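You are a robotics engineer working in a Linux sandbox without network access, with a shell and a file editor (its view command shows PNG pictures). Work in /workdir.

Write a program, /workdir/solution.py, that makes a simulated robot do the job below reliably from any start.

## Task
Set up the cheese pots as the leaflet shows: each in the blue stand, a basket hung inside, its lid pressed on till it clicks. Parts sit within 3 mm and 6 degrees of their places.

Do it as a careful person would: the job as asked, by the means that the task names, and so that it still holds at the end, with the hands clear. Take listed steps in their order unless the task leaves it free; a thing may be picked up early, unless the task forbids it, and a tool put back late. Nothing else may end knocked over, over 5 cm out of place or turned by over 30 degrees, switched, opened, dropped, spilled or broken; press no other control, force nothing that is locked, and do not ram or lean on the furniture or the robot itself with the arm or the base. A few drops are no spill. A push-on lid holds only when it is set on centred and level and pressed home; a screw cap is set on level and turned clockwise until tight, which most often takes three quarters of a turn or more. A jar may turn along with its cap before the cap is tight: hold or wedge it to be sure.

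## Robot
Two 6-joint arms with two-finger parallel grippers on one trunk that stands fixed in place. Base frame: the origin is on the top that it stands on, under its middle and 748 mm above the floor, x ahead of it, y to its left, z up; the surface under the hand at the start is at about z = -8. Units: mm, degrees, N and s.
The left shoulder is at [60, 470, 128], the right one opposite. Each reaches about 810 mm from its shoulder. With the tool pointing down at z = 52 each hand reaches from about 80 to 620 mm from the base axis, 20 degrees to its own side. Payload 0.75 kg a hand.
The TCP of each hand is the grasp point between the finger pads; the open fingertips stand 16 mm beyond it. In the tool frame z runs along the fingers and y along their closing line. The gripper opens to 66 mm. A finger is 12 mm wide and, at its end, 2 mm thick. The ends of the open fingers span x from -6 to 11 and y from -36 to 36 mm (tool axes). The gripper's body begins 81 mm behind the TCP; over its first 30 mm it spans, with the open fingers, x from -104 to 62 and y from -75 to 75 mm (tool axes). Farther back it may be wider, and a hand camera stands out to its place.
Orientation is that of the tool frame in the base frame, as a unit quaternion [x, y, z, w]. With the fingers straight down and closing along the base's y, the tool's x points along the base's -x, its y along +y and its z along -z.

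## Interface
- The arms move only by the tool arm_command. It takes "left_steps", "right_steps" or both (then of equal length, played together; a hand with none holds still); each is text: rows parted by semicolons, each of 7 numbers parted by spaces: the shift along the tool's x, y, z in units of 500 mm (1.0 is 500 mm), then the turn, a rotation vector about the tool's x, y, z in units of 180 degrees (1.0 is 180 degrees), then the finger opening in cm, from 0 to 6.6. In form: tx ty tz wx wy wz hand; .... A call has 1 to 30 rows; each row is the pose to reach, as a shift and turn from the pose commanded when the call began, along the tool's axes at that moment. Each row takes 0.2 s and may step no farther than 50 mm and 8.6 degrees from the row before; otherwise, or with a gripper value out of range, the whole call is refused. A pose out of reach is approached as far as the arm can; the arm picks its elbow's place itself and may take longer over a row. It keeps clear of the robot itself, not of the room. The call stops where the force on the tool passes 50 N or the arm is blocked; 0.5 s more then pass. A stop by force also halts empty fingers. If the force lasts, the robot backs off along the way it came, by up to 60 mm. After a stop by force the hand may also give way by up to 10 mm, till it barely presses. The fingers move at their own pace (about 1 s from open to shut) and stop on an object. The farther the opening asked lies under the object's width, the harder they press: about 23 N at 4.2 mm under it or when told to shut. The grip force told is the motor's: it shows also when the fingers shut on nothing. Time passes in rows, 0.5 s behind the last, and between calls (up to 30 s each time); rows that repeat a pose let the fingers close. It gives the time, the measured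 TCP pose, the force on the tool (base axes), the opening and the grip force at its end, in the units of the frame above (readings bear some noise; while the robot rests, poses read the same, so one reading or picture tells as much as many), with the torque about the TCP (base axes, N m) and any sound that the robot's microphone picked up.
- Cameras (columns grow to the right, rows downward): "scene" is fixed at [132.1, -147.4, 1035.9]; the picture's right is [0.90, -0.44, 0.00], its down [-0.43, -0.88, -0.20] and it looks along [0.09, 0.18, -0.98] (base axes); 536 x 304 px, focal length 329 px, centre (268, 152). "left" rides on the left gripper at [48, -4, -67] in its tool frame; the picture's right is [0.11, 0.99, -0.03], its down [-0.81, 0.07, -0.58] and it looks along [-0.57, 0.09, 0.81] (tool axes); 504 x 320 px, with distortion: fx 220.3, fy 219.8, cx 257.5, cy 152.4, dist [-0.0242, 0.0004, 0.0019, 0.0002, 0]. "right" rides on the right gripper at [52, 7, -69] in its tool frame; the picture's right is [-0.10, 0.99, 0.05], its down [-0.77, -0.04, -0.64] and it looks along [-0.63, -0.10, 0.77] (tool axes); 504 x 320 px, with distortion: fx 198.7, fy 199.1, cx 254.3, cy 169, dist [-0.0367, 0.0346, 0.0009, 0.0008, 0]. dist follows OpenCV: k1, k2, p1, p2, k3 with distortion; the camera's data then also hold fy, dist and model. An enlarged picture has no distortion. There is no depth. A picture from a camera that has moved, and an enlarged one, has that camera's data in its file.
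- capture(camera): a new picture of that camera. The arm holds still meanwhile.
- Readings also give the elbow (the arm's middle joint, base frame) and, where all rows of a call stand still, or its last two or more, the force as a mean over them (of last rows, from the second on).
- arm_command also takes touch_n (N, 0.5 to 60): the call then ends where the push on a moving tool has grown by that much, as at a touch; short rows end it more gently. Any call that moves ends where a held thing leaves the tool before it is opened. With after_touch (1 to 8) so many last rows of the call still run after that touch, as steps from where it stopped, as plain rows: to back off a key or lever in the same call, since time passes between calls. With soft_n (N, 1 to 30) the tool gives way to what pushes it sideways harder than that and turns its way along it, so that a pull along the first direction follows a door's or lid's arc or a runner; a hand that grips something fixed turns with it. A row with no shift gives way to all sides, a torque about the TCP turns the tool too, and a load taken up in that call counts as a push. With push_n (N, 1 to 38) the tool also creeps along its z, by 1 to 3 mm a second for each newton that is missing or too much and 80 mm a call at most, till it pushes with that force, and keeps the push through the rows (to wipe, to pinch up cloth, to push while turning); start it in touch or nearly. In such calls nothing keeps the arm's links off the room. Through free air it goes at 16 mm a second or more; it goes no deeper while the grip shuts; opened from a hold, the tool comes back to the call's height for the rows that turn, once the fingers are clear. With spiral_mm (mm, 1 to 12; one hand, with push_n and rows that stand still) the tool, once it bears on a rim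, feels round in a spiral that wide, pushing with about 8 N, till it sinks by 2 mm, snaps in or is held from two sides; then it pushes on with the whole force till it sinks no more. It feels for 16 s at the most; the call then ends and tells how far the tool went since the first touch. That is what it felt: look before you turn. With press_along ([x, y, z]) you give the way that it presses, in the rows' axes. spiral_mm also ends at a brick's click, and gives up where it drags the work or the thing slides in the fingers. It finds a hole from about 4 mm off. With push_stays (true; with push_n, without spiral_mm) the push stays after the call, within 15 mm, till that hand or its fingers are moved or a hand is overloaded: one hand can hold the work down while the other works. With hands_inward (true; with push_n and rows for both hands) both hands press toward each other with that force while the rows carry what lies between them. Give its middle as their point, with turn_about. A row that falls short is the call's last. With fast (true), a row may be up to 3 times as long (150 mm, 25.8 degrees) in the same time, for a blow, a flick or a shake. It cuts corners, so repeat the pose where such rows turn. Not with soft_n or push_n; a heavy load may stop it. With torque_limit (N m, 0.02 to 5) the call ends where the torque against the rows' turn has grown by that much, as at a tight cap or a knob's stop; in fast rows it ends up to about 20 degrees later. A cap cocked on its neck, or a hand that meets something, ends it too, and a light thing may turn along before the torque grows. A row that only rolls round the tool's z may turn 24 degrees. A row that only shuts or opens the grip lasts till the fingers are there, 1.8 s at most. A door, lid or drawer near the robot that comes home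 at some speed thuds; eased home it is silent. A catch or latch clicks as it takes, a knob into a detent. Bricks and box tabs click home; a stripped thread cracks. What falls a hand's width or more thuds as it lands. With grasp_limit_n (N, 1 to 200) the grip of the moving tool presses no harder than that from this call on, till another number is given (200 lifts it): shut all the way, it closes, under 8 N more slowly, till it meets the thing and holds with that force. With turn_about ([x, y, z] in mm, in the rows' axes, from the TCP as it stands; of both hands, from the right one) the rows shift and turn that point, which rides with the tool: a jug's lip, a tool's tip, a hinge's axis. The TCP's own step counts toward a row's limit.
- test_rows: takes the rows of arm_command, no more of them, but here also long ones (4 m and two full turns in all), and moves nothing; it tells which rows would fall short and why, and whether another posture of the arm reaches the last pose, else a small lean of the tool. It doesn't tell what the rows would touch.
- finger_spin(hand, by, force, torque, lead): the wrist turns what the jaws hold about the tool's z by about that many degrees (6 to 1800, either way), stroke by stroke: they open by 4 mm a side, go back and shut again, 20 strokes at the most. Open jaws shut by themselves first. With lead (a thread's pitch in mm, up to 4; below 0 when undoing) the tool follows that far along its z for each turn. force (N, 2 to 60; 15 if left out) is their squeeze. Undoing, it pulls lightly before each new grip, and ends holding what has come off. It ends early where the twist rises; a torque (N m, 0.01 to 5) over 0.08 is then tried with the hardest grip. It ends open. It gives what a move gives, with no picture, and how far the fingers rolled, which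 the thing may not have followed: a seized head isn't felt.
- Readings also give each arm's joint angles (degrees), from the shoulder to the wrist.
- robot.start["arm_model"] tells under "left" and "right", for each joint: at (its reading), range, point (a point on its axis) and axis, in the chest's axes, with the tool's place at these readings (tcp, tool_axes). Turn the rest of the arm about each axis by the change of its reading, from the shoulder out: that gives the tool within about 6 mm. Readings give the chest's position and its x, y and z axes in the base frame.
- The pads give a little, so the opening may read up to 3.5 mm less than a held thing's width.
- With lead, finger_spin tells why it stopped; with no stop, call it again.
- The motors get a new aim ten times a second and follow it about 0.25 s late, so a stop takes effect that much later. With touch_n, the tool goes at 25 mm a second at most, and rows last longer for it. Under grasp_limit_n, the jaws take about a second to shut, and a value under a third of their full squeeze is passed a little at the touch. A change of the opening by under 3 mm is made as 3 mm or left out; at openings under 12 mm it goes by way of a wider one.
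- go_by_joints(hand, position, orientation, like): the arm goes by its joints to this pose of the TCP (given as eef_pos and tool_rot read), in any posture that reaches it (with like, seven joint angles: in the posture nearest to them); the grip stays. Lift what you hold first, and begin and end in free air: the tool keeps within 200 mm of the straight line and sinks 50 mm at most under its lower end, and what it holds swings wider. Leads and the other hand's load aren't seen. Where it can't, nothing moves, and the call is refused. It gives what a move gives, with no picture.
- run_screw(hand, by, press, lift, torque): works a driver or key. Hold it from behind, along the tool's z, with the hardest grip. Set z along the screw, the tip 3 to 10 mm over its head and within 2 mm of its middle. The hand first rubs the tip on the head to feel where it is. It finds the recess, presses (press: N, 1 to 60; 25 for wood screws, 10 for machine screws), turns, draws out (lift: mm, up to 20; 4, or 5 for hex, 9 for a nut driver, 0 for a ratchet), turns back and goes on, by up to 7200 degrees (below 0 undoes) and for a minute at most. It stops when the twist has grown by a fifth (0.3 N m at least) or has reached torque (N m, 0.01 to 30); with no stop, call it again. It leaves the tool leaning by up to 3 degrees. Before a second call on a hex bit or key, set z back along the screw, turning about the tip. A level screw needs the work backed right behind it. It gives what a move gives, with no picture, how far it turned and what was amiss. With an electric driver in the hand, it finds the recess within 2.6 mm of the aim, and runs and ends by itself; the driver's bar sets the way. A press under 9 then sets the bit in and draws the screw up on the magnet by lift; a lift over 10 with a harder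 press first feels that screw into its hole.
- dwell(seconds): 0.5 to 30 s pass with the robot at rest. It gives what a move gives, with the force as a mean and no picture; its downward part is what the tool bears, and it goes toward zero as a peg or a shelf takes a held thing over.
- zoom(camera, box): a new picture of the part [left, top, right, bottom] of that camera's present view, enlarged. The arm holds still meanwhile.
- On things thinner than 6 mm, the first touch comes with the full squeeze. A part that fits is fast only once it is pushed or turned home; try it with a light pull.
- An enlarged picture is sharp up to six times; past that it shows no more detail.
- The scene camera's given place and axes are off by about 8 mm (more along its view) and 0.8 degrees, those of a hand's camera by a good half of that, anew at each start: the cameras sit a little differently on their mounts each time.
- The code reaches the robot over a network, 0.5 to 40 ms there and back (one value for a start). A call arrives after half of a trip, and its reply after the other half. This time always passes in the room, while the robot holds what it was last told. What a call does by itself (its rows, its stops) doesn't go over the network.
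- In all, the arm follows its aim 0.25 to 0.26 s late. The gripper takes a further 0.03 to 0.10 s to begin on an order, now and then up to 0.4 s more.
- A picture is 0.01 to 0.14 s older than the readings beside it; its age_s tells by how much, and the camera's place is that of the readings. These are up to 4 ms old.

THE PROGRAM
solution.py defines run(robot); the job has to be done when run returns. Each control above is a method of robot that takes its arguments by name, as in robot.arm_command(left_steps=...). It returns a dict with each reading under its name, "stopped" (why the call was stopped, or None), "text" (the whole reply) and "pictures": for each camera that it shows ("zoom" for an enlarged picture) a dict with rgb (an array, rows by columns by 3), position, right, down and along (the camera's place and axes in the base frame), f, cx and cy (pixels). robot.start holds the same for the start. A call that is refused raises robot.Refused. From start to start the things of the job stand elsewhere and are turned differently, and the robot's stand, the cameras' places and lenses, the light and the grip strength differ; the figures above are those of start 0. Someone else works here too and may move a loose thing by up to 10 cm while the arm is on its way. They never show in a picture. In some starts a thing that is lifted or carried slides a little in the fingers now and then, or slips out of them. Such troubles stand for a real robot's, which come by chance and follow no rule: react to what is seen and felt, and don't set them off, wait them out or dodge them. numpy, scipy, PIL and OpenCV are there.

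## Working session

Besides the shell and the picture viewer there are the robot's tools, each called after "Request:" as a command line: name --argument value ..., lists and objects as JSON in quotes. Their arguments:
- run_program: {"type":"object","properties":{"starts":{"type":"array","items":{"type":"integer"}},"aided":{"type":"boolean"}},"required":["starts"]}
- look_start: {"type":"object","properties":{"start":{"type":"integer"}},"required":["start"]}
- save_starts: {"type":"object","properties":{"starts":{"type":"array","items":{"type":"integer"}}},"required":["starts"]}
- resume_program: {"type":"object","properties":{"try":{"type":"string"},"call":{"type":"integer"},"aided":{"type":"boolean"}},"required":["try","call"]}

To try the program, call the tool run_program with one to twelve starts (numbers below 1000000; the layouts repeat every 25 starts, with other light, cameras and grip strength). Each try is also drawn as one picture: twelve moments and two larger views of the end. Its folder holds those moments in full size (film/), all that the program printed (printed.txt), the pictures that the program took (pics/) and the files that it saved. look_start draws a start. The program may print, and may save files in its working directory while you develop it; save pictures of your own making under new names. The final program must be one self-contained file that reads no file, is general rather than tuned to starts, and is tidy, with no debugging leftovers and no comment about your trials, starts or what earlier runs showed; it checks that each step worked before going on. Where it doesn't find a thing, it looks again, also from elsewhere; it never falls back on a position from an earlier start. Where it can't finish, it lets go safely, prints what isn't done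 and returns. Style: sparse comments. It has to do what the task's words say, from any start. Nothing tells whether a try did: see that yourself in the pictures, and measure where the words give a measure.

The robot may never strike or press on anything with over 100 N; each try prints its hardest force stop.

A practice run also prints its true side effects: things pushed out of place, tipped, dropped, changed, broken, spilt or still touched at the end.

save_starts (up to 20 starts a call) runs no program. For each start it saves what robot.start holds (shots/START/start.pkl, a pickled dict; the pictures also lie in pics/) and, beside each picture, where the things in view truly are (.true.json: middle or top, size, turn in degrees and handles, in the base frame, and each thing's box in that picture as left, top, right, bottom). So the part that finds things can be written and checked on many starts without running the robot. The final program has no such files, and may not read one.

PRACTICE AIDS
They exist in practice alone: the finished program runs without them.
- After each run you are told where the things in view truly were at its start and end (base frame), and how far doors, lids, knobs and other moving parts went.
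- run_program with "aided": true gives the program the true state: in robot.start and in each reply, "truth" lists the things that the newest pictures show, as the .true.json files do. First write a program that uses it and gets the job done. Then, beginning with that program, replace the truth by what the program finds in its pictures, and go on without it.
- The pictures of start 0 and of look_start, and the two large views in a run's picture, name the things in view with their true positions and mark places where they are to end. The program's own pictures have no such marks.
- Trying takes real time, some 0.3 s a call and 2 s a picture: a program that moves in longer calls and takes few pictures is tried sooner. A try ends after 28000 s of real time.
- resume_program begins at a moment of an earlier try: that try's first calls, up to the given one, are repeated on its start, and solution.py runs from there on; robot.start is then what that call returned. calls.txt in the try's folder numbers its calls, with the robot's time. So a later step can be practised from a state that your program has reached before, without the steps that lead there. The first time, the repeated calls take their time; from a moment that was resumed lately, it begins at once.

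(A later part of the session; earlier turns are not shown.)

View /workdir/dev/m0.png

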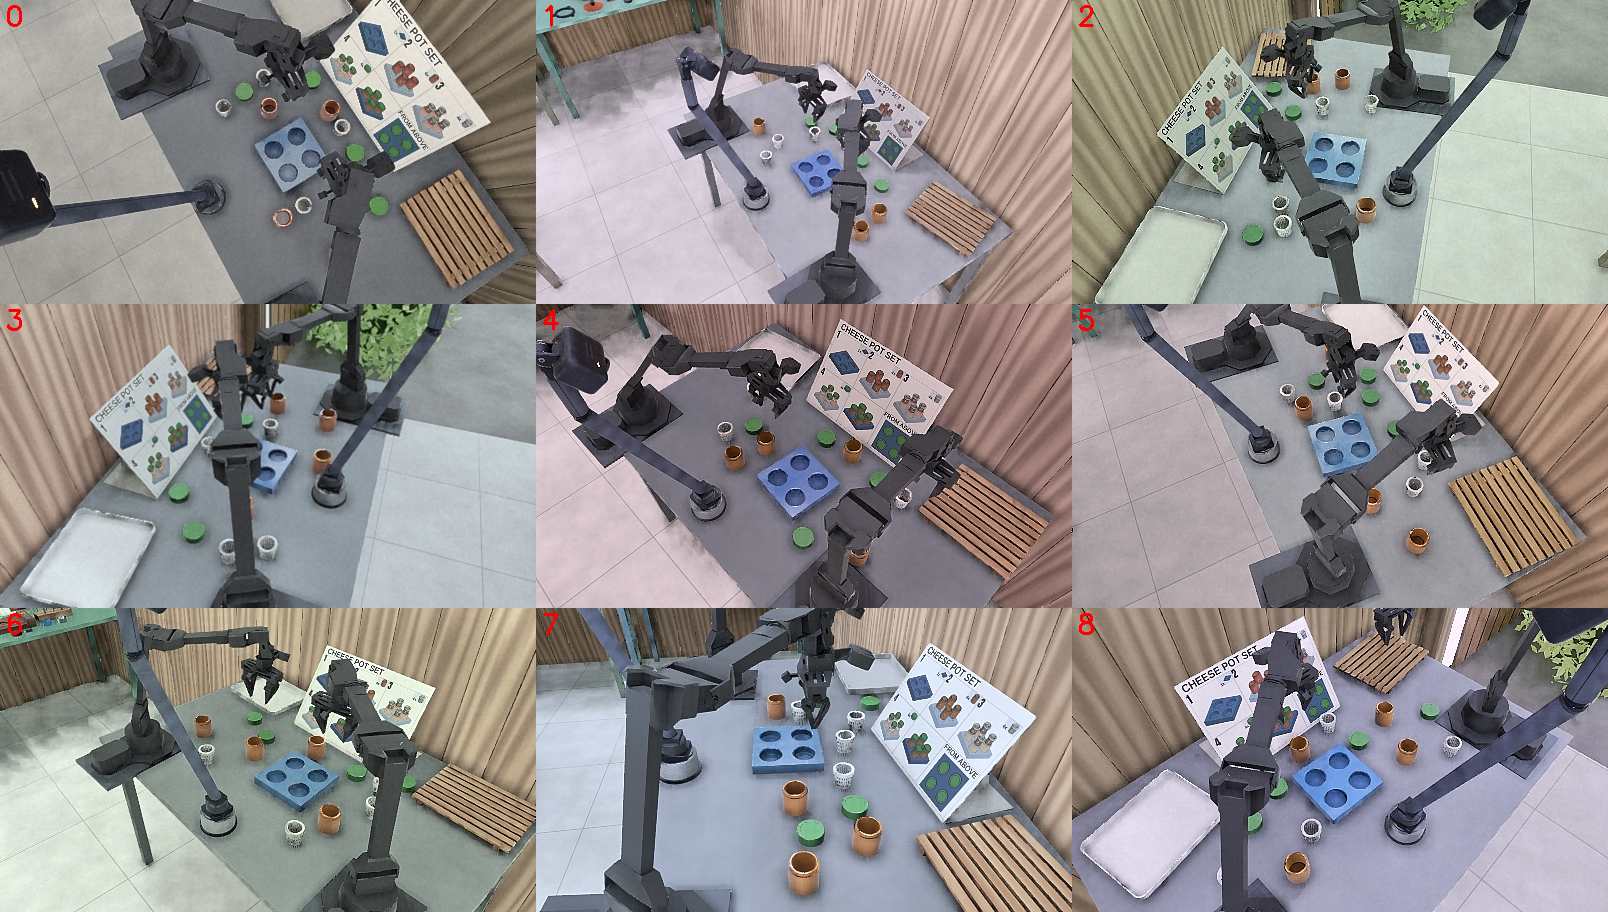

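View /workdir/dev/m1.png

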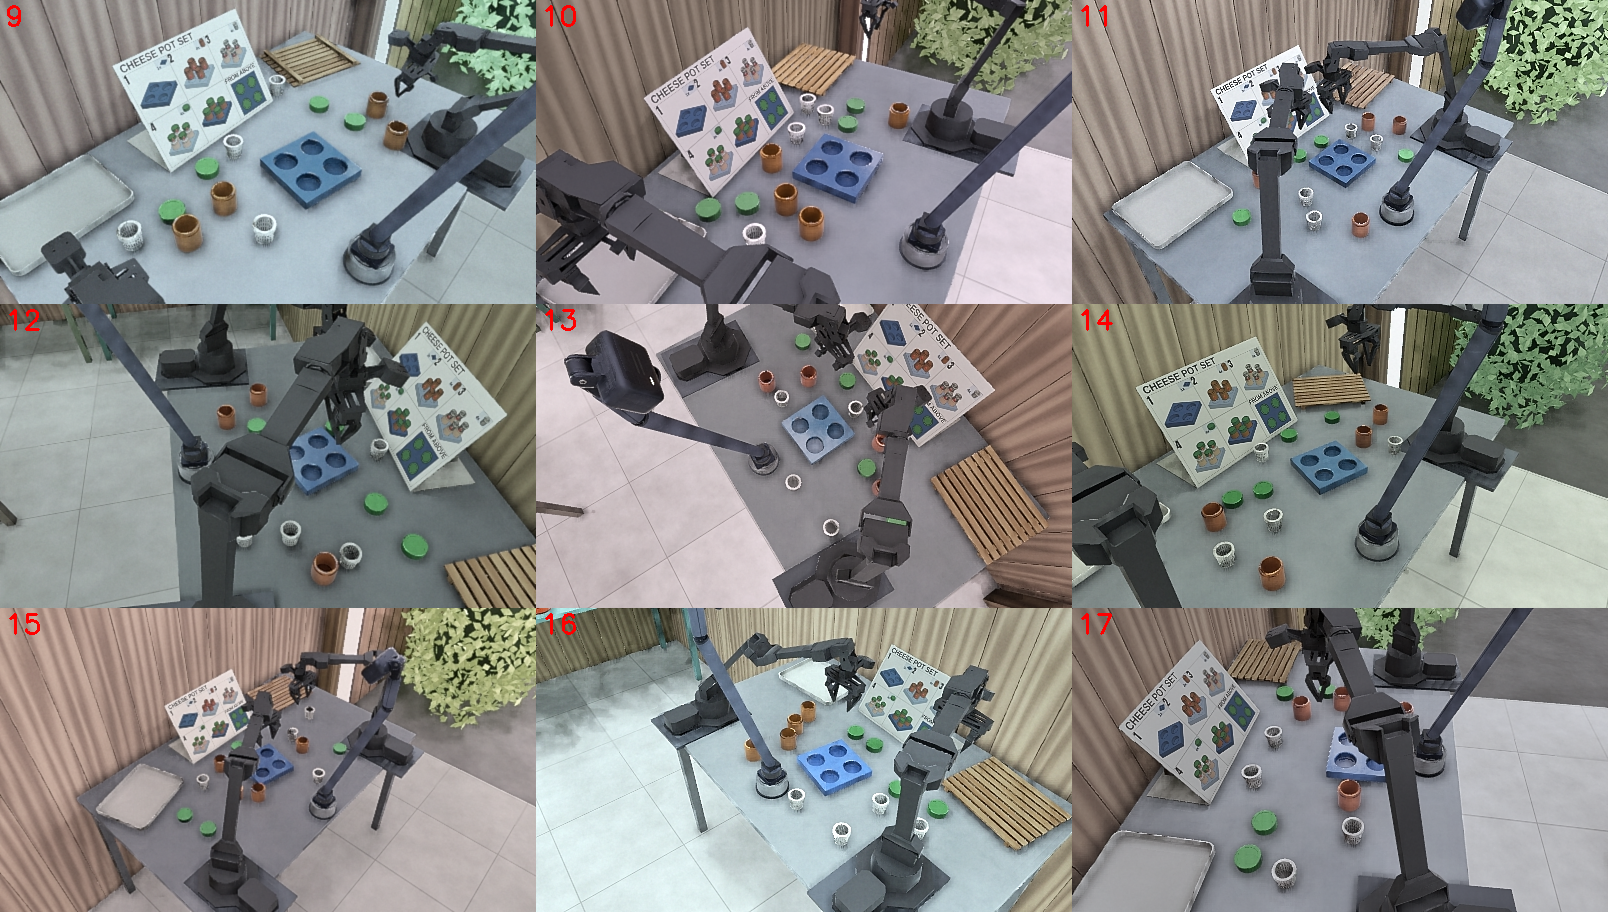

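View /workdir/dev/m2.png

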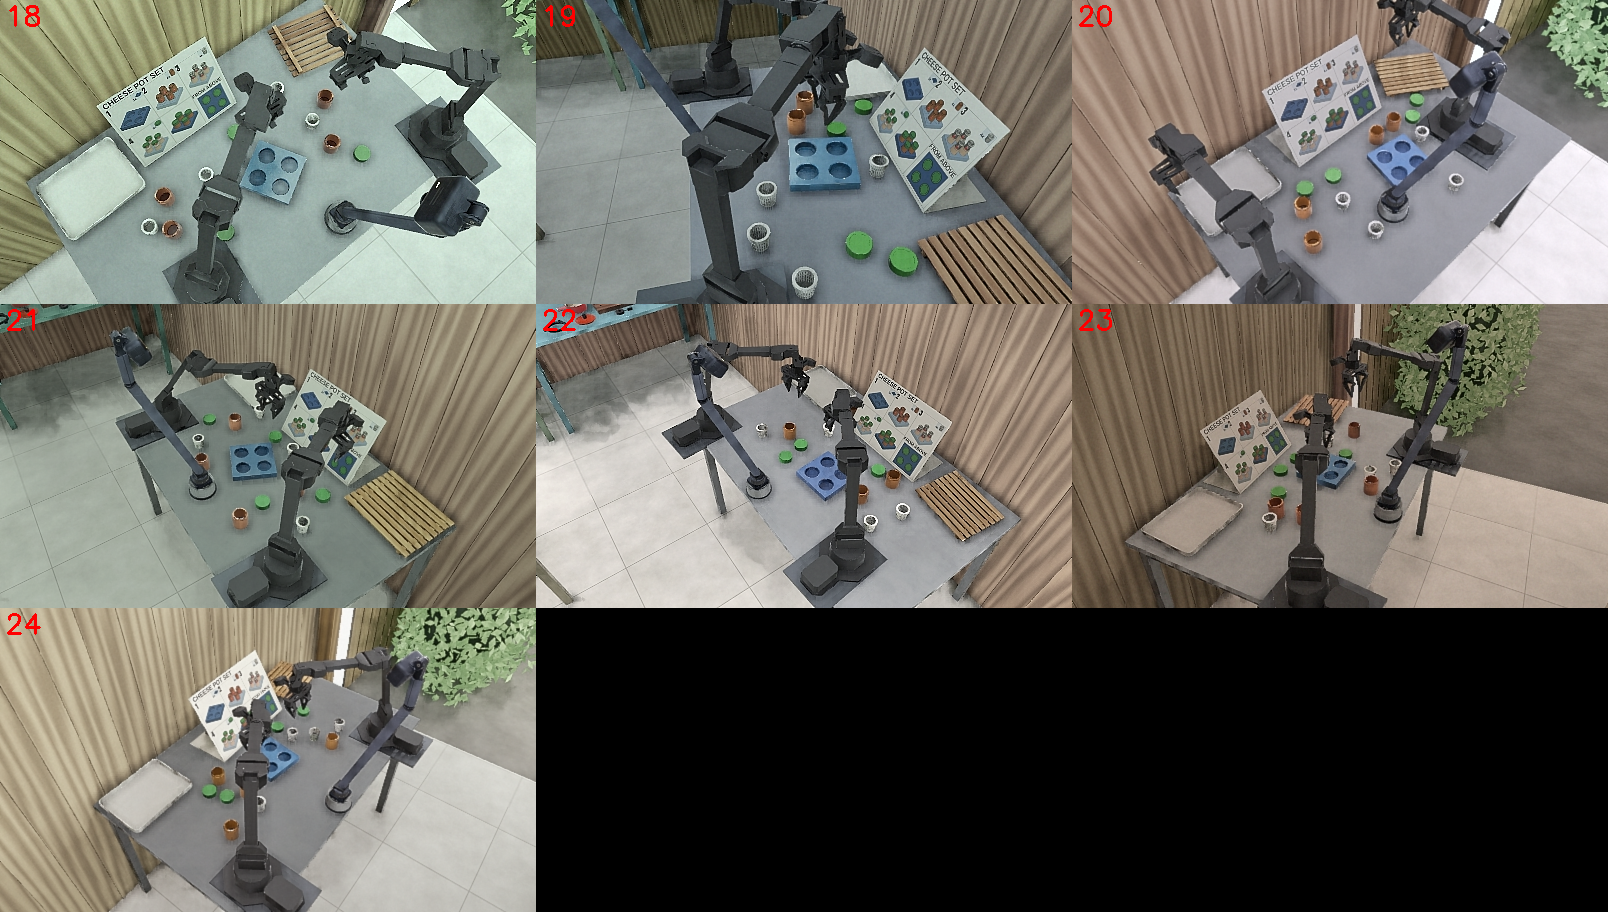

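```bash
cd /workdir; cat > dev/truth.py <<'E'
import json,glob,numpy as np
def truth(s):
    T={}
    for f in glob.glob(f'/workdir/shots/{s}/pics/*.true.json'):
        for t in json.load(open(f))['things']:
            T[(t['name'],tuple(t['centre']))]=t
    return list(T.values())
if __name__=='__main__':
  for s in range(25):
    T=truth(s)
    print('---',s)
    for n in sorted(set(t['name'] for t in T)):
        L=[t for t in T if t['name']==n]
        print('  ',n.split()[-1],set((tuple(int(x) for x in t['size']),t['tilt'],tuple(int(x) for x in t['foot_top_z'])) for t in L),[tuple(int(x) for x in t['centre'][:2]) for t in L],L[0]['yaw'] if len(L)==1 else '')
E
python3 dev/truth.py
```

```text
--- 0
   stand {((180, 180, 27), 0, (-8, 19))} [(300, 3)] -85.0
   pot {((57, 57, 61), 0, (-8, 52))} [(477, 78), (183, -162), (300, 172), (285, -334)] 
   leaflet {((450, 206, 284), 0, (-8, 276))} [(658, 41)] -86.0
   lid {((58, 58, 21), 0, (-8, 13))} [(479, 205), (254, 267), (486, -81), (468, -262)] 
   basket {((49, 49, 49), 0, (-8, 41))} [(480, 10), (330, 276), (167, 238), (255, -156)] 
--- 1
   stand {((185, 185, 28), 0, (-7, 21))} [(293, -32)] -94.0
   pot {((58, 58, 62), 0, (-7, 55))} [(283, -247), (250, -361), (358, -338), (205, 340)] 
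   leaflet {((389, 179, 246), 0, (-7, 239))} [(656, 3)] -89.0
   lid {((60, 60, 22), 0, (-7, 15))} [(504, 146), (437, 248), (485, -79), (469, -229)] 
   basket {((51, 51, 50), 0, (-7, 43))} [(136, 152), (397, 160), (231, 211), (477, 37)] 
--- 2
   stand {((190, 190, 29), 0, (-4, 25))} [(230, -80)] 0.0
   pot {((60, 60, 64), 0, (-4, 60))} [(421, -124), (93, 104), (386, -410), (277, -457)] 
   leaflet {((404, 185, 255), 0, (-4, 251))} [(623, -92)] -96.0
   lid {((62, 62, 22), 0, (-4, 19))} [(410, 239), (415, 11), (426, -267), (533, -373)] 
   basket {((52, 52, 52), 0, (-4, 48))} [(147, -345), (324, 205), (351, 139), (320, -302)] 
   tray {((312, 256, 24), 0, (-4, 20))} [(628, 369)] -93.0
--- 3
   stand {((192, 192, 29), 0, (-8, 21))} [(250, -34)] -94.0
   pot {((60, 60, 65), 0, (-8, 57))} [(211, 173), (303, -339), (99, -314), (56, -99)] 
   leaflet {((431, 198, 272), 0, (-8, 264))} [(589, 4)] -88.0
   lid {((62, 62, 22), 0, (-8, 15))} [(426, 178), (313, 288), (399, -104), (384, -218)] 
   basket {((52, 52, 52), 0, (-8, 44))} [(275, -196), (428, -30), (96, 270), (186, 319)] 
--- 4
   stand {((192, 192, 29), 0, (-4, 25))} [(252, -143)] -97.0
   pot {((61, 61, 65), 0, (-4, 61))} [(163, 63), (457, -196), (277, 32), (200, -438)] 
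   leaflet {((446, 204, 282), 0, (-4, 277))} [(624, -136)] -91.0
   rack {((305, 244, 20), 0, (-4, 16))} [(557, -633)] -91.0
   lid {((62, 62, 23), 0, (-4, 18))} [(445, -90), (305, 130), (126, -290), (438, -328)] 
   basket {((53, 53, 52), 0, (-4, 48))} [(213, 168), (411, 243), (429, -422)] 
--- 5
   stand {((195, 195, 30), 0, (-5, 25))} [(253, -88)] -94.0
   pot {((61, 61, 66), 0, (-5, 61))} [(178, 91), (325, -489), (252, -322), (372, 306)] 
   leaflet {((391, 179, 247), 0, (-5, 242))} [(636, -14)] -83.0
   rack {((321, 257, 20), 0, (-5, 15))} [(637, -513)] -90.0
   lid {((63, 63, 23), 0, (-5, 18))} [(267, 206), (454, 156), (421, 58), (448, -101)] 
   basket {((53, 53, 53), 0, (-5, 48))} [(147, 175), (395, -330), (474, -258), (290, 78)] 
--- 6
   stand {((199, 199, 30), 0, (-7, 23))} [(298, -46)] -89.0
   pot {((63, 63, 67), 0, (-7, 60))} [(461, 5), (215, -241), (303, 154), (265, 394)] 
   leaflet {((449, 206, 284), 0, (-7, 277))} [(647, -37)] -94.0
   lid {((64, 64, 23), 0, (-7, 16))} [(407, 197), (464, 321), (533, -309), (466, -166)] 
   basket {((54, 54, 54), 0, (-7, 47))} [(346, -308), (106, -203), (166, 251), (441, -272)] 
--- 7
   stand {((179, 179, 27), 0, (-8, 19))} [(272, 66)] 92.0
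   pot {((57, 57, 60), 0, (-8, 53))} [(243, 260), (301, -349), (290, -149), (430, -266)] 
   leaflet {((390, 179, 247), 0, (-8, 239))} [(647, -4)] -77.0
   lid {((58, 58, 21), 0, (-8, 13))} [(373, 330), (536, 303), (421, -162), (320, -235)] 
   basket {((49, 49, 49), 0, (-8, 41))} [(470, 170), (426, 70), (311, 237), (406, -72)] 
   tray {((281, 238, 23), 0, (-8, 15))} [(580, 527)] -84.0
--- 8
   stand {((187, 187, 28), 0, (-3, 25))} [(223, 33)] -94.0
   pot {((59, 59, 63), 0, (-3, 60))} [(376, 40), (290, -248), (141, -179), (109, 283)] 
   leaflet {((430, 197, 272), 0, (-3, 269))} [(534, 22)] -90.0
   rack {((293, 234, 23), 0, (-3, 20))} [(487, -468)] -84.0
   lid {((61, 61, 22), 0, (-3, 19))} [(329, 169), (297, 285), (283, -122), (202, -380)] 
   basket {((51, 51, 51), 0, (-3, 48))} [(154, 194), (59, -291), (393, -96), (205, 410)] 
--- 9
--- 10
   stand {((193, 193, 29), 0, (-2, 28))} [(288, -155)] -92.0
   pot {((61, 61, 65), 0, (-2, 63))} [(349, 37), (209, -436), (257, 76), (463, -79)] 
   rack {((300, 240, 21), 0, (-2, 19))} [(606, -597)] -91.0
   lid {((62, 62, 23), 0, (-2, 21))} [(441, 79), (517, 144), (360, -451), (344, -346)] 
   basket {((53, 53, 52), 0, (-2, 51))} [(418, -336), (354, 173), (455, -212), (497, -364)] 
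   tray {((299, 252, 20), 0, (-2, 19))} [(590, 354)] -88.0
--- 11
   stand {((172, 172, 26), 0, (-9, 17))} [(275, -74)] -92.0
   pot {((54, 54, 58), 0, (-9, 49))} [(333, -314), (47, 131), (432, 172), (224, -372)] 
   leaflet {((428, 196, 271), 0, (-9, 262))} [(603, -67)] -90.0
   lid {((56, 56, 20), 0, (-9, 11))} [(423, -5), (362, 323), (118, -249), (412, -119)] 
   basket {((47, 47, 47), 0, (-9, 38))} [(234, -226), (167, 204), (252, 146), (351, -224)] 
--- 12
   stand {((172, 172, 26), 0, (-8, 18))} [(325, -8)] -65.0
   pot {((54, 54, 58), 0, (-8, 50))} [(86, 174), (283, -332), (192, 270)] 
   leaflet {((401, 184, 253), 0, (-8, 245))} [(638, 68)] -87.0
   lid {((56, 56, 20), 0, (-8, 12))} [(411, 114), (175, 143), (451, -170), (505, -294)] 
   basket {((47, 47, 47), 0, (-8, 38))} [(115, -232), (506, -3), (222, -240), (345, -310)] 
--- 13
   stand {((188, 188, 29), 0, (-3, 25))} [(221, 4)] -84.0
   pot {((59, 59, 63), 0, (-3, 60))} [(304, -286), (147, 254), (391, -148), (292, 198)] 
   leaflet {((430, 197, 272), 0, (-3, 268))} [(587, -5)] -86.0
   lid {((61, 61, 22), 0, (-3, 19))} [(416, 119), (351, 350), (288, -403), (298, -201)] 
   basket {((51, 51, 51), 0, (-3, 48))} [(372, -1), (162, 164), (86, -315), (51, -128)] 
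--- 14
   stand {((170, 170, 26), 0, (0, 25))} [(277, -154)] -18.0
   pot {((54, 54, 57), 0, (0, 57))} [(368, 198), (299, -473), (267, -325), (126, 230)] 
   rack {((286, 229, 20), 0, (0, 20))} [(576, -532)] -134.0
   lid {((55, 55, 20), 0, (0, 20))} [(398, 115), (358, 38), (488, -204), (442, -380)] 
   basket {((47, 47, 46), 0, (0, 46))} [(251, 259), (475, -68), (163, -347), (238, 114)] 
   tray {((315, 247, 21), 0, (0, 20))} [(597, 408)] -88.0
--- 15
   stand {((182, 182, 28), 0, (-5, 22))} [(330, -29)] -104.0
   pot {((57, 57, 61), 0, (-5, 56))} [(467, 103), (274, -223), (304, 180), (233, 122)] 
   leaflet {((390, 179, 247), 0, (-5, 241))} [(664, -33)] -91.0
   rack {((277, 222, 20), 0, (-5, 15))} [(625, -488)] -98.0
   lid {((59, 59, 21), 0, (-5, 16))} [(264, 371), (381, 385), (501, -38), (141, -332)] 
   basket {((50, 50, 49), 0, (-5, 44))} [(444, 227), (105, -113), (354, -254), (394, -439)] 
--- 16
   stand {((187, 187, 28), 0, (-6, 23))} [(210, -67)] -100.0
   pot {((59, 59, 63), 0, (-6, 57))} [(327, 207), (35, 158), (236, 174), (166, 126)] 
   leaflet {((391, 179, 247), 0, (-6, 241))} [(588, -83)] -94.0
   rack {((306, 245, 22), 0, (-6, 16))} [(522, -516)] -100.0
   lid {((61, 61, 22), 0, (-6, 16))} [(398, 15), (400, -78), (301, -275), (332, -408)] 
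   basket {((51, 51, 51), 0, (-6, 45))} [(196, -289), (211, -426), (10, -114), (26, -298)] 
--- 17
   stand {((185, 185, 28), 0, (-9, 19))} [(181, -9)] 89.0
   pot {((58, 58, 62), 0, (-9, 54))} [(387, -180), (263, -241), (205, 160), (62, -177)] 
   leaflet {((391, 180, 247), 0, (-9, 239))} [(636, 3)] -94.0
   lid {((60, 60, 22), 0, (-9, 13))} [(405, 249), (418, 348), (319, -308), (466, -281)] 
   basket {((51, 51, 50), 0, (-9, 42))} [(467, 120), (188, 265), (445, -40), (324, 386)] 
--- 18
   stand {((176, 176, 27), 0, (-4, 23))} [(251, 104)] -55.0
   pot {((56, 56, 59), 0, (-4, 55))} [(259, 486), (379, -200), (368, 456), (225, -119)] 
   leaflet {((397, 182, 251), 0, (-4, 247))} [(618, 278)] -84.0
   rack {((284, 227, 23), 180, (-4, 19))} [(621, -320)] -97.0
   lid {((57, 57, 21), 0, (-4, 17))} [(446, 137), (164, 346), (456, 54), (142, -193)] 
   basket {((48, 48, 48), 0, (-4, 44))} [(358, 303), (503, -75), (331, -110), (305, 542)] 
--- 19
   stand {((198, 198, 30), 0, (-6, 24))} [(335, -62)] -99.0
   pot {((63, 63, 67), 0, (-6, 61))} [(341, 229), (292, 125)] 
   leaflet {((411, 188, 259), 0, (-6, 253))} [(645, -83)] -89.0
   lid {((64, 64, 23), 0, (-6, 17))} [(419, 84), (549, 190), (355, -353), (442, -416)] 
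   basket {((54, 54, 54), 0, (-6, 48))} [(205, -433), (121, -297), (487, -123), (157, -166)] 
--- 20
   stand {((181, 181, 28), 0, (-7, 20))} [(100, -171)] -103.0
   pot {((57, 57, 61), 0, (-7, 54))} [(240, -198), (104, 283), (234, -294), (218, 217)] 
   leaflet {((444, 204, 281), 0, (-7, 273))} [(448, -129)] -94.0
   rack {((282, 225, 21), 0, (-7, 13))} [(362, -581)] -125.0
   lid {((59, 59, 21), 0, (-7, 14))} [(240, 44), (275, 153), (203, -383), (245, -470)] 
   basket {((50, 50, 49), 0, (-7, 42))} [(136, 107), (-104, -219), (115, -319), (-17, 115)] 
   tray {((302, 244, 24), 0, (-7, 16))} [(474, 336)] -95.0
--- 21
   stand {((181, 181, 28), 0, (-8, 20))} [(241, 11)] -116.0
   pot {((57, 57, 61), 0, (-8, 53))} [(42, -222), (307, -218), (56, 107), (298, 251)] 
   leaflet {((425, 195, 268), 0, (-8, 261))} [(573, -88)] -86.0
   rack {((317, 254, 21), 0, (-8, 14))} [(562, -508)] -90.0
   lid {((59, 59, 21), 0, (-8, 14))} [(406, 84), (216, 351), (159, -193), (374, -295)] 
   basket {((50, 50, 49), 0, (-8, 42))} [(432, 253), (218, -370), (411, -41), (102, 229)] 
--- 22
   stand {((190, 190, 29), 0, (-3, 26))} [(264, -138)] -90.0
   pot {((60, 60, 64), 0, (-3, 61))} [(630, 73), (305, 166), (291, -315), (454, -346)] 
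   leaflet {((429, 197, 271), 0, (-3, 269))} [(639, -192)] -94.0
   lid {((62, 62, 22), 0, (-3, 20))} [(196, 64), (297, 76), (455, -263), (439, -108)] 
   basket {((52, 52, 52), 0, (-3, 49))} [(355, -482), (453, 57), (207, 254), (218, -438)] 
   tray {((316, 225, 22), 0, (-3, 19))} [(664, 333)] -94.0
--- 23
   stand {((191, 191, 29), 0, (-10, 19))} [(342, -117)] -88.0
   pot {((60, 60, 64), 0, (-10, 54))} [(364, 215), (116, -90), (254, 192), (379, -447)] 
   leaflet {((409, 188, 258), 0, (-10, 249))} [(672, -6)] -85.0
   lid {((62, 62, 22), 0, (-10, 12))} [(510, -14), (426, 116), (503, -126), (326, -262)] 
   basket {((52, 52, 52), 0, (-10, 42))} [(83, -259), (156, -164), (439, -300), (340, 284)] 
--- 24
   stand {((182, 182, 28), 0, (-6, 22))} [(360, -14)] 83.0
   pot {((57, 57, 61), 0, (-6, 55))} [(461, 212), (238, 379), (321, 192), (197, -260)] 
   leaflet {((448, 206, 283), 0, (-6, 277))} [(625, -101)] -88.0
   lid {((59, 59, 21), 0, (-6, 15))} [(445, 285), (369, 260), (462, -201), (433, -374)] 
   basket {((50, 50, 50), 0, (-6, 43))} [(232, 220), (286, -250), (366, -188), (231, -376)] 
```

```bash
cd /workdir; cat > solution.py <<'E'
import numpy as np
def run(robot):
    print([a for a in dir(robot) if not a.startswith('_')])
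    r=robot.zoom(camera='scene',box=[320,20,520,230]); print(r['text']); print({k:v for k,v in r['pictures']['zoom'].items() if k!='rgb'}, r['pictures']['zoom']['rgb'].shape, r.keys())
    r=robot.zoom(camera='scene',box=[235,170,325,250]);print(r['pictures']['zoom']['rgb'].shape)
    r=robot.zoom(camera='scene',box=[280,140,340,220]);print(r['pictures']['zoom']['rgb'].shape)
    r=robot.zoom(camera='scene',box=[205,110,295,175]);print(r['pictures']['zoom']['rgb'].shape)
    r=robot.zoom(camera='right',box=[0,0,504,320]);print(r['pictures']['zoom']['rgb'].shape)
    r=robot.zoom(camera='left',box=[126,40,378,200]);print(r['pictures']['zoom']['rgb'].shape)
    r=robot.arm_command(left_steps='0 0 0.02 0 0 0 6.6; 0 0 0.04 0 0 0 6.6'); print(r['text'],r.keys(),r['pictures'].keys())
    r=robot.capture(camera='left'); print(r['text'],r.keys(),r['pictures'].keys())
    r=robot.dwell(seconds=0.5); print(r['text'],r.keys(),r['pictures'].keys())
    r=robot.test_rows(left_steps='0 0 0.02 0 0 0 6.6; 2 0 0.04 0 0 0 6.6'); print(r)
E
```

```text
(no output)
```

Request:
run_program --starts '[7]' --aided true

```text
start 7: the program ran to its end; ended at 2 s after 10 calls; force stops 0; side effects: none; picture: runs/004_start7/film.png
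truly, at the start (base frame, mm): blue stoneware stand middle [272.0, 66.0, 6.0], turned 92.0 degrees; brown cheese pot middle [243.0, 260.0, 22.0], turned 58.0 degrees; white draining basket middle [470.0, 170.0, 17.0], turned 41.0 degrees; brown cheese pot middle [301.0, -349.0, 22.0], turned 27.0 degrees; white draining basket middle [426.0, 70.0, 17.0], turned -79.0 degrees; brown cheese pot middle [290.0, -149.0, 22.0], turned -95.0 degrees; white draining basket middle [311.0, 237.0, 17.0], turned -55.0 degrees; brown cheese pot middle [430.0, -266.0, 22.0], turned -162.0 degrees; white draining basket middle [406.0, -72.0, 17.0], turned -68.0 degrees; green lid middle [373.0, 330.0, 3.0], turned 48.0 degrees; green lid middle [536.0, 303.0, 3.0], turned 95.0 degrees; green lid middle [421.0, -162.0, 3.0], turned 73.0 degrees; green lid middle [320.0, -235.0, 3.0], turned -58.0 degrees; cheese pot leaflet middle [647.0, -4.0, 115.0], turned -77.0 degrees; white whey tray middle [580.0, 527.0, 4.0], turned -84.0 degrees
truly, at the end (base frame, mm): blue stoneware stand middle [272.0, 66.0, 6.0], turned 92.0 degrees; brown cheese pot middle [243.0, 260.0, 22.0], turned 58.0 degrees; white draining basket middle [470.0, 170.0, 17.0], turned 41.0 degrees; brown cheese pot middle [301.0, -349.0, 22.0], turned 27.0 degrees; white draining basket middle [426.0, 70.0, 17.0], turned -79.0 degrees; brown cheese pot middle [290.0, -149.0, 22.0], turned -95.0 degrees; white draining basket middle [311.0, 237.0, 17.0], turned -55.0 degrees; brown cheese pot middle [430.0, -266.0, 22.0], turned -162.0 degrees; white draining basket middle [406.0, -72.0, 17.0], turned -68.0 degrees; green lid middle [373.0, 330.0, 3.0], turned 48.0 degrees; green lid middle [536.0, 303.0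, 3.0], turned 95.0 degrees; green lid middle [421.0, -162.0, 3.0], turned 73.0 degrees; green lid middle [320.0, -235.0, 3.0], turned -58.0 degrees; cheese pot leaflet middle [647.0, -4.0, 115.0], turned -77.0 degrees; white whey tray middle [580.0, 527.0, 4.0], turned -84.0 degrees
{'stopped': None, 'text': 'left hand would fall short: row 2 (row 2: the arm is stretched; short by 210.0 mm and 0.0 degrees; no clear posture reaches the last pose from here)', 'left hand would fall short': 'row 2 (row 2: the arm is stretched; short by 210.0 mm and 0.0 degrees; no clear posture reaches the last pose from here)', 'truth': [{'name': 'blue stoneware stand', 'centre': [272.0, 66.0, 6.0], 'size': [179.0, 179.0, 27.0], 'yaw': 92.0, 'tilt': 0, 'foot_top_z': [-8.0, 19.0]}, {'name': 'brown cheese pot', 'centre': [243.0, 260.0, 22.0], 'size': [57.0, 57.0, 60.0], 'yaw': 58.0, 'tilt': 0, 'foot_top_z': [-8.0, 53.0]}, {'name': 'white draining basket', 'centre': [470.0, 170.0, 17.0], 'size': [49.0, 49.0, 49.0], 'yaw': 41.0, 'tilt': 0, 'foot_top_z': [-8.0, 41.0]}, {'name': 'brown cheese pot', 'centre': [301.0, -349.0, 22.0], 'size': [57.0, 57.0, 60.0], 'yaw': 27.0, 'tilt': 0, 'foot_top_z': [-8.0, 53.0]}, {'name': 'white draining basket', 'centre': [426.0, 70.0, 17.0], 'size': [49.0, 49.0, 49.0], 'yaw': -79.0, 'tilt': 0, 'foot_top_z': [-8.0, 41.0]}, {'name': 'brown cheese pot', 'centre': [290.0, -149.0, 22.0], 'size': [57.0, 57.0, 60.0], 'yaw': -95.0, 'tilt': 0, 'foot_top_z': [-8.0, 53.0]}, {'name': 'white draining basket', 'centre': [311.0, 237.0, 17.0], 'size': [49.0, 49.0, 49.0], 'yaw': -55.0, 'tilt': 0, 'foot_top_z': [-8.0, 41.0]}, {'name': 'brown cheese pot', 'centre': [430.0, -266.0, 22.0], 'size': [57.0, 57.0, 60.0], 'yaw': -162.0, 'tilt': 0, 'foot_top_z': [-8.0, 53.0]}, {'name': 'white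 draining basket', 'centre': [406.0, -72.0, 17.0], 'size': [49.0, 49.0, 49.0], 'yaw': -68.0, 'tilt': 0, 'foot_top_z': [-8.0, 41.0]}, {'name': 'green lid', 'centre': [373.0, 330.0, 3.0], 'size': [58.0, 58.0, 21.0], 'yaw': 48.0, 'tilt': 0, 'foot_top_z': [-8.0, 13.0]}, {'name': 'green lid', 'centre': [536.0, 303.0, 3.0], 'size': [58.0, 58.0, 21.0], 'yaw': 95.0, 'tilt': 0, 'foot_top_z': [-8.0, 13.0]}, {'name': 'green lid', 'centre': [421.0, -162.0, 3.0], 'size': [58.0, 58.0, 21.0], 'yaw': 73.0, 'tilt': 0, 'foot_top_z': [-8.0, 13.0]}, {'name': 'green lid', 'centre': [320.0, -235.0, 3.0], 'size': [58.0, 58.0, 21.0], 'yaw': -58.0, 'tilt': 0, 'foot_top_z': [-8.0, 13.0]}, {'name': 'cheese pot leaflet', 'centre': [647.0, -4.0, 115.0], 'size': [390.0, 179.0, 247.0], 'yaw': -77.0, 'tilt': 0, 'foot_top_z': [-8.0, 239.0]}, {'name': 'white whey tray', 'centre': [580.0, 527.0, 4.0], 'size': [281.0, 238.0, 23.0], 'yaw': -84.0, 'tilt': 0, 'foot_top_z': [-8.0, 15.0]}], 'pictures': {}}
```

```bash
cd /workdir/runs/004_start7; ls -R . | head -60; cut -c1-900 printed.txt | head -120; cat calls.txt
```

```text
.:
calls.txt
film
film.png
pics
printed.txt
solution.py

./film:
00_0s.png
01_0s.png
02_0s.png
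03_0s.png
04_0s.png
05_0s.png
06_2s.png
07_2s.png
08_2s.png
09_2s.png
10_2s.png
11_2s.png

./pics:
000_left.json
000_left.png
000_right.json
000_right.png
000_scene.json
000_scene.png
001_zoom.json
001_zoom.png
002_zoom.json
002_zoom.png
003_zoom.json
003_zoom.png
004_zoom.json
004_zoom.png
005_zoom.json
005_zoom.png
006_zoom.json
006_zoom.png
008_left.json
008_left.png
['Refused', 'start']
1.45 times; it has an f, cx and cy of its own
{'position': array([ 287.9, -807.3,  623.2]), 'right': array([ 0.9992, -0.041 ,  0.    ]), 'down': array([-0.0245, -0.5962, -0.8025]), 'along': array([ 0.0329,  0.8018, -0.5967]), 'f': 578.0, 'cx': 148.0, 'cy': 191.1, 'age_s': 0.052} (304, 536, 3) dict_keys(['stopped', 'text', '1.45 times; it has an f, cx and cy of its own', 'truth', 'pictures'])
(304, 536, 3)
(304, 536, 3)
(304, 536, 3)
(319, 504, 3)
(319, 504, 3)
clock: 1.0
left_eef_pos: [360.4, 210.0, 191.2]
left_tool_rot: [0.003, 1.0, 0.004, -0.006]
left_ft_force: [0.8, -2.0, 1.3]
left_moment: [0.05, 0.01, -0.03]
left_grip_width: 66.0
left_grip_force: 0.1
left_joint angles: [40.8, 8.1, 0.0, 86.8, 0.1, 85.9, 40.5]
left_elbow: [137.0, 404.3, 417.0]
right_eef_pos: [335.4, -104.1, 207.0]
right_tool_rot: [-0.004, 1.0, -0.01, -0.005]
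right_ft_force: [-0.8, -1.0, 0.3]
right_moment: [0.05, 0.02, 0.06]
right_grip_width: 66.0
right_grip_force: 0.1
right_joint angles: [53.1, 21.0, 0.0, 65.3, -0.1, 95.1, 52.6]
right_elbow: [158.0, -340.0, 387.0]
left joints allow a turn about the tool's z of: [210.0, -130.0]
chest position: [-0.0, 0.0, 128.0]
chest axes: [[1.0, 0.0, 0.0], [0.0, 1.0, 0.0], [0.0, 0.0, 1.0]] dict_keys(['stopped', 'text', 'clock', 'left_eef_pos', 'left_tool_rot', 'left_ft_force', 'left_moment', 'left_grip_width', 'left_grip_force', 'left_joint angles', 'left_elbow', 'right_eef_pos', 'right_tool_rot', 'right_ft_force', 'right_moment', 'right_grip_width', 'right_grip_force', 'right_joint angles', 'right_elbow', "left joints allow a turn about the tool's z of", 'chest position', 'chest axes', 'truth', 'pictures']) dict_keys([])
taken dict_keys(['stopped', 'text', 'taken', 'truth', 'pictures']) dict_keys(['left'])
clock: 2.0
left_eef_pos: [360.5, 209.9, 190.7]
left_tool_rot: [0.003, 1.0, 0.004, -0.006]
left_ft_force: [0.8, -1.6, 1.5]
left_mean force: [1.67, -1.32, 2.04]
left_moment: [0.04, 0.02, 0.01]
left_grip_width: 66.0
left_grip_force: 0.2
left_joint angles: [40.8, 8.1, 0.0, 86.9, 0.1, 85.8, 40.5]
left_elbow: [137.0, 404.3, 417.0]
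right_eef_pos: [335.4, -104.1, 207.0]
right_tool_rot: [-0.004, 1.0, -0.01, -0.005]
right_ft_force: [-0.8, -0.4, -0.8]
right_mean force: [-0.45, -0.72, -0.69]
right_moment: [0.08, 0.01, 0.04]
right_grip_width: 66.0
right_grip_force: 0.0
right_joint angles: [53.1, 21.0, 0.0, 65.3, -0.1, 95.1, 52.6]
right_elbow: [158.0, -340.0, 387.0]
chest position: [-0.0, 0.0, 128.0]
chest axes: [[1.0, 0.0, 0.0], [0.0, 1.0, 0.0], [0.0, 0.0, 1.0]] dict_keys(['stopped', 'text', 'clock', 'left_eef_pos', 'left_tool_rot', 'left_ft_force', 'left_mean force', 'left_moment', 'left_grip_width', 'left_grip_force', 'left_joint angles', 'left_elbow', 'right_eef_pos', 'right_tool_rot', 'right_ft_force', 'right_mean force', 'right_moment', 'right_grip_width', 'right_grip_force', 'right_joint angles', 'right_elbow', 'chest position', 'chest axes', 'truth', 'pictures']) dict_keys([])
{'stopped': None, 'text': 'left hand would fall short: row 2 (row 2: the arm is stretched; short by 210.0 mm and 0.0 degrees; no clear posture reaches the last pose from here)', 'left hand would fall short': 'row 2 (row 2: the arm is stretched; short by 210.0 mm and 0.0 degrees; no clear posture reaches the last pose from here)', 'truth': [{'name': 'blue stoneware stand', 'centre': [272.0, 66.0, 6.0], 'size': [179.0, 179.0, 27.0], 'yaw': 92.0, 'tilt': 0, 'foot_top_z': [-8.0, 19.0]}, {'name': 'brown cheese pot', 'centre': [243.0, 260.0, 22.0], 'size': [57.0, 57.0, 60.0], 'yaw': 58.0, 'tilt': 0, 'foot_top_z': [-8.0, 53.0]}, {'name': 'white draining basket', 'centre': [470.0, 170.0, 17.0], 'size': [49.0, 49.0, 49.0], 'yaw': 41.0, 'tilt': 0, 'foot_top_z': [-8.0, 41.0]}, {'name': 'brown cheese pot', 'centre': [301.0, -349.0, 22.0], 'size': [57.0, 57.0, 60.0], 'yaw': 27.0, 'tilt': 0, 'foot_top
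1 0.0 s zoom
2 0.0 s zoom
3 0.0 s zoom
4 0.1 s zoom
5 0.1 s zoom
6 0.1 s zoom
7 1.0 s arm_command
8 1.0 s capture
9 2.0 s dwell
10 2.0 s test_rows
```

```bash
cd /workdir; cat > dev/tile.py <<'E'
import sys,cv2,numpy as np
def tile(ims,cols,out,scale=1.0,labels=None):
    h=max(i.shape[0] for i in ims); w=max(i.shape[1] for i in ims)
    P=[]
    for k,i in enumerate(ims):
        c=np.zeros((h,w,3),np.uint8); c[:i.shape[0],:i.shape[1]]=i
        if scale!=1: c=cv2.resize(c,None,fx=scale,fy=scale,interpolation=cv2.INTER_CUBIC if scale>1 else cv2.INTER_AREA)
        if labels: cv2.putText(c,labels[k],(3,14),0,0.45,(0,255,255),1)
        P.append(c)
    while len(P)%cols:P.append(P[0]*0)
    cv2.imwrite(out,np.vstack([np.hstack(P[i:i+cols]) for i in range(0,len(P),cols)]))
if __name__=='__main__':
    cols=int(sys.argv[1]); sc=float(sys.argv[2]); fs=sys.argv[3:]
    tile([cv2.imread(f) for f in fs],cols,'/workdir/dev/t.png',sc,[f.split('/')[-1][:-4] for f in fs])
E
python3 dev/tile.py 3 1 runs/004_start7/pics/00[1-6]_zoom.png
```

```text
(no output)
```

View /workdir/dev/t.png

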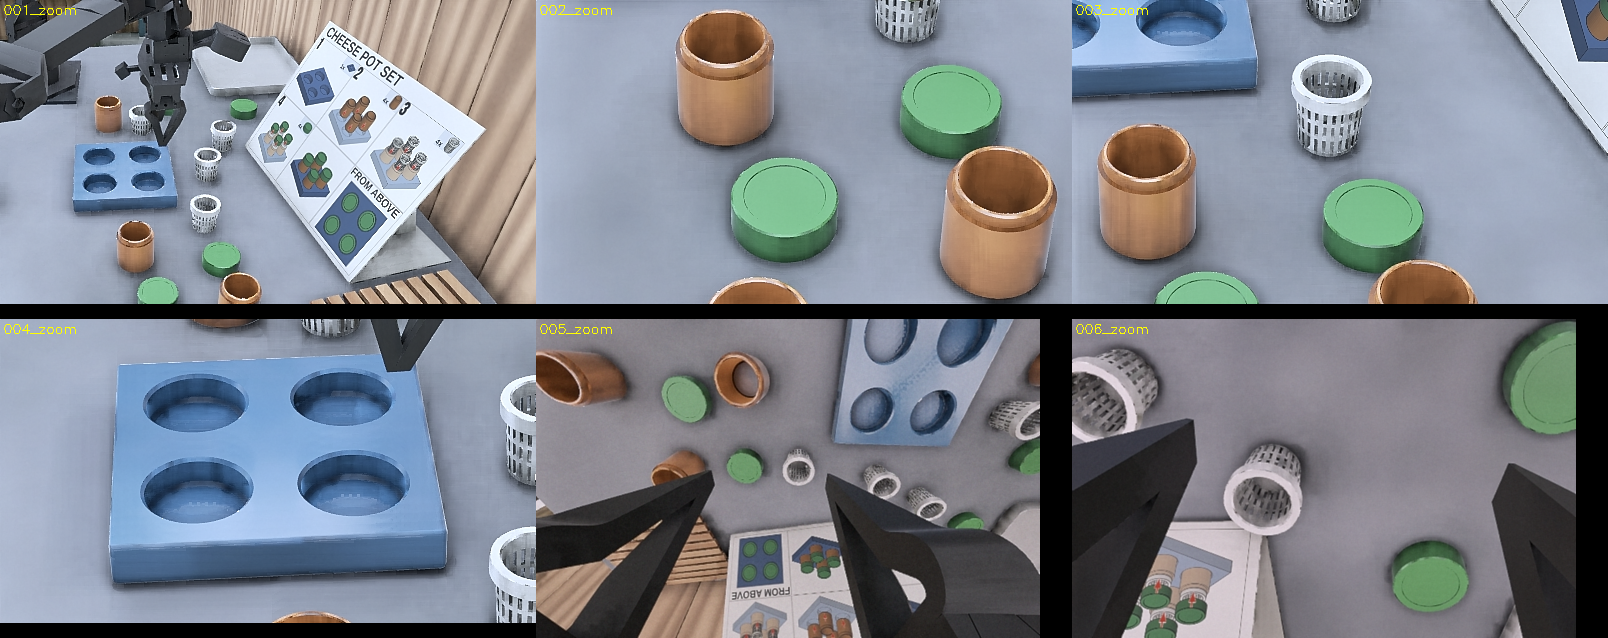

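```bash
cd /workdir; cat > solution.py <<'E'
import numpy as np
def proj(p,X):
    d=np.array(X,float)-p['position']
    z=d@p['along']
    return p['cx']+p['f']*(d@p['right'])/z, p['cy']+p['f']*(d@p['down'])/z, z
def run(robot):
    p=robot.start['pictures']['scene']
    for b in ([110,10,280,106],[130,76,300,172]):
        robot.zoom(camera='scene',box=b)
    robot.zoom(camera='scene',box=[190,25,270,75])
    robot.zoom(camera='scene',box=[150,90,250,155])
    done=set()
    for t in sorted(robot.start['truth'],key=lambda t:proj(p,t['centre'])[2]):
        if t['name'] in done or t['size'][0]>200: continue
        done.add(t['name']); print(t)
        u,v,z=proj(p,t['centre']); h=max(20,0.75*t['size'][0]*p['f']/z)
        r=robot.zoom(camera='scene',box=[int(u-h),int(v-h),int(u+h),int(v+h)]); print(r['text'])
E
```

```text
(no output)
```

Request:
run_program --starts '[9]' --aided true

```text
start 9: the program ran to its end; ended at 0 s after 4 calls; force stops 0; side effects: none; picture: runs/005_start9/film.png
truly, at the start (base frame, mm): 
truly, at the end (base frame, mm):
```

```bash
cd /workdir; python3 dev/tile.py 2 1.4 runs/005_start9/pics/00[1-4]_zoom.png
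```

```text
(no output)
```

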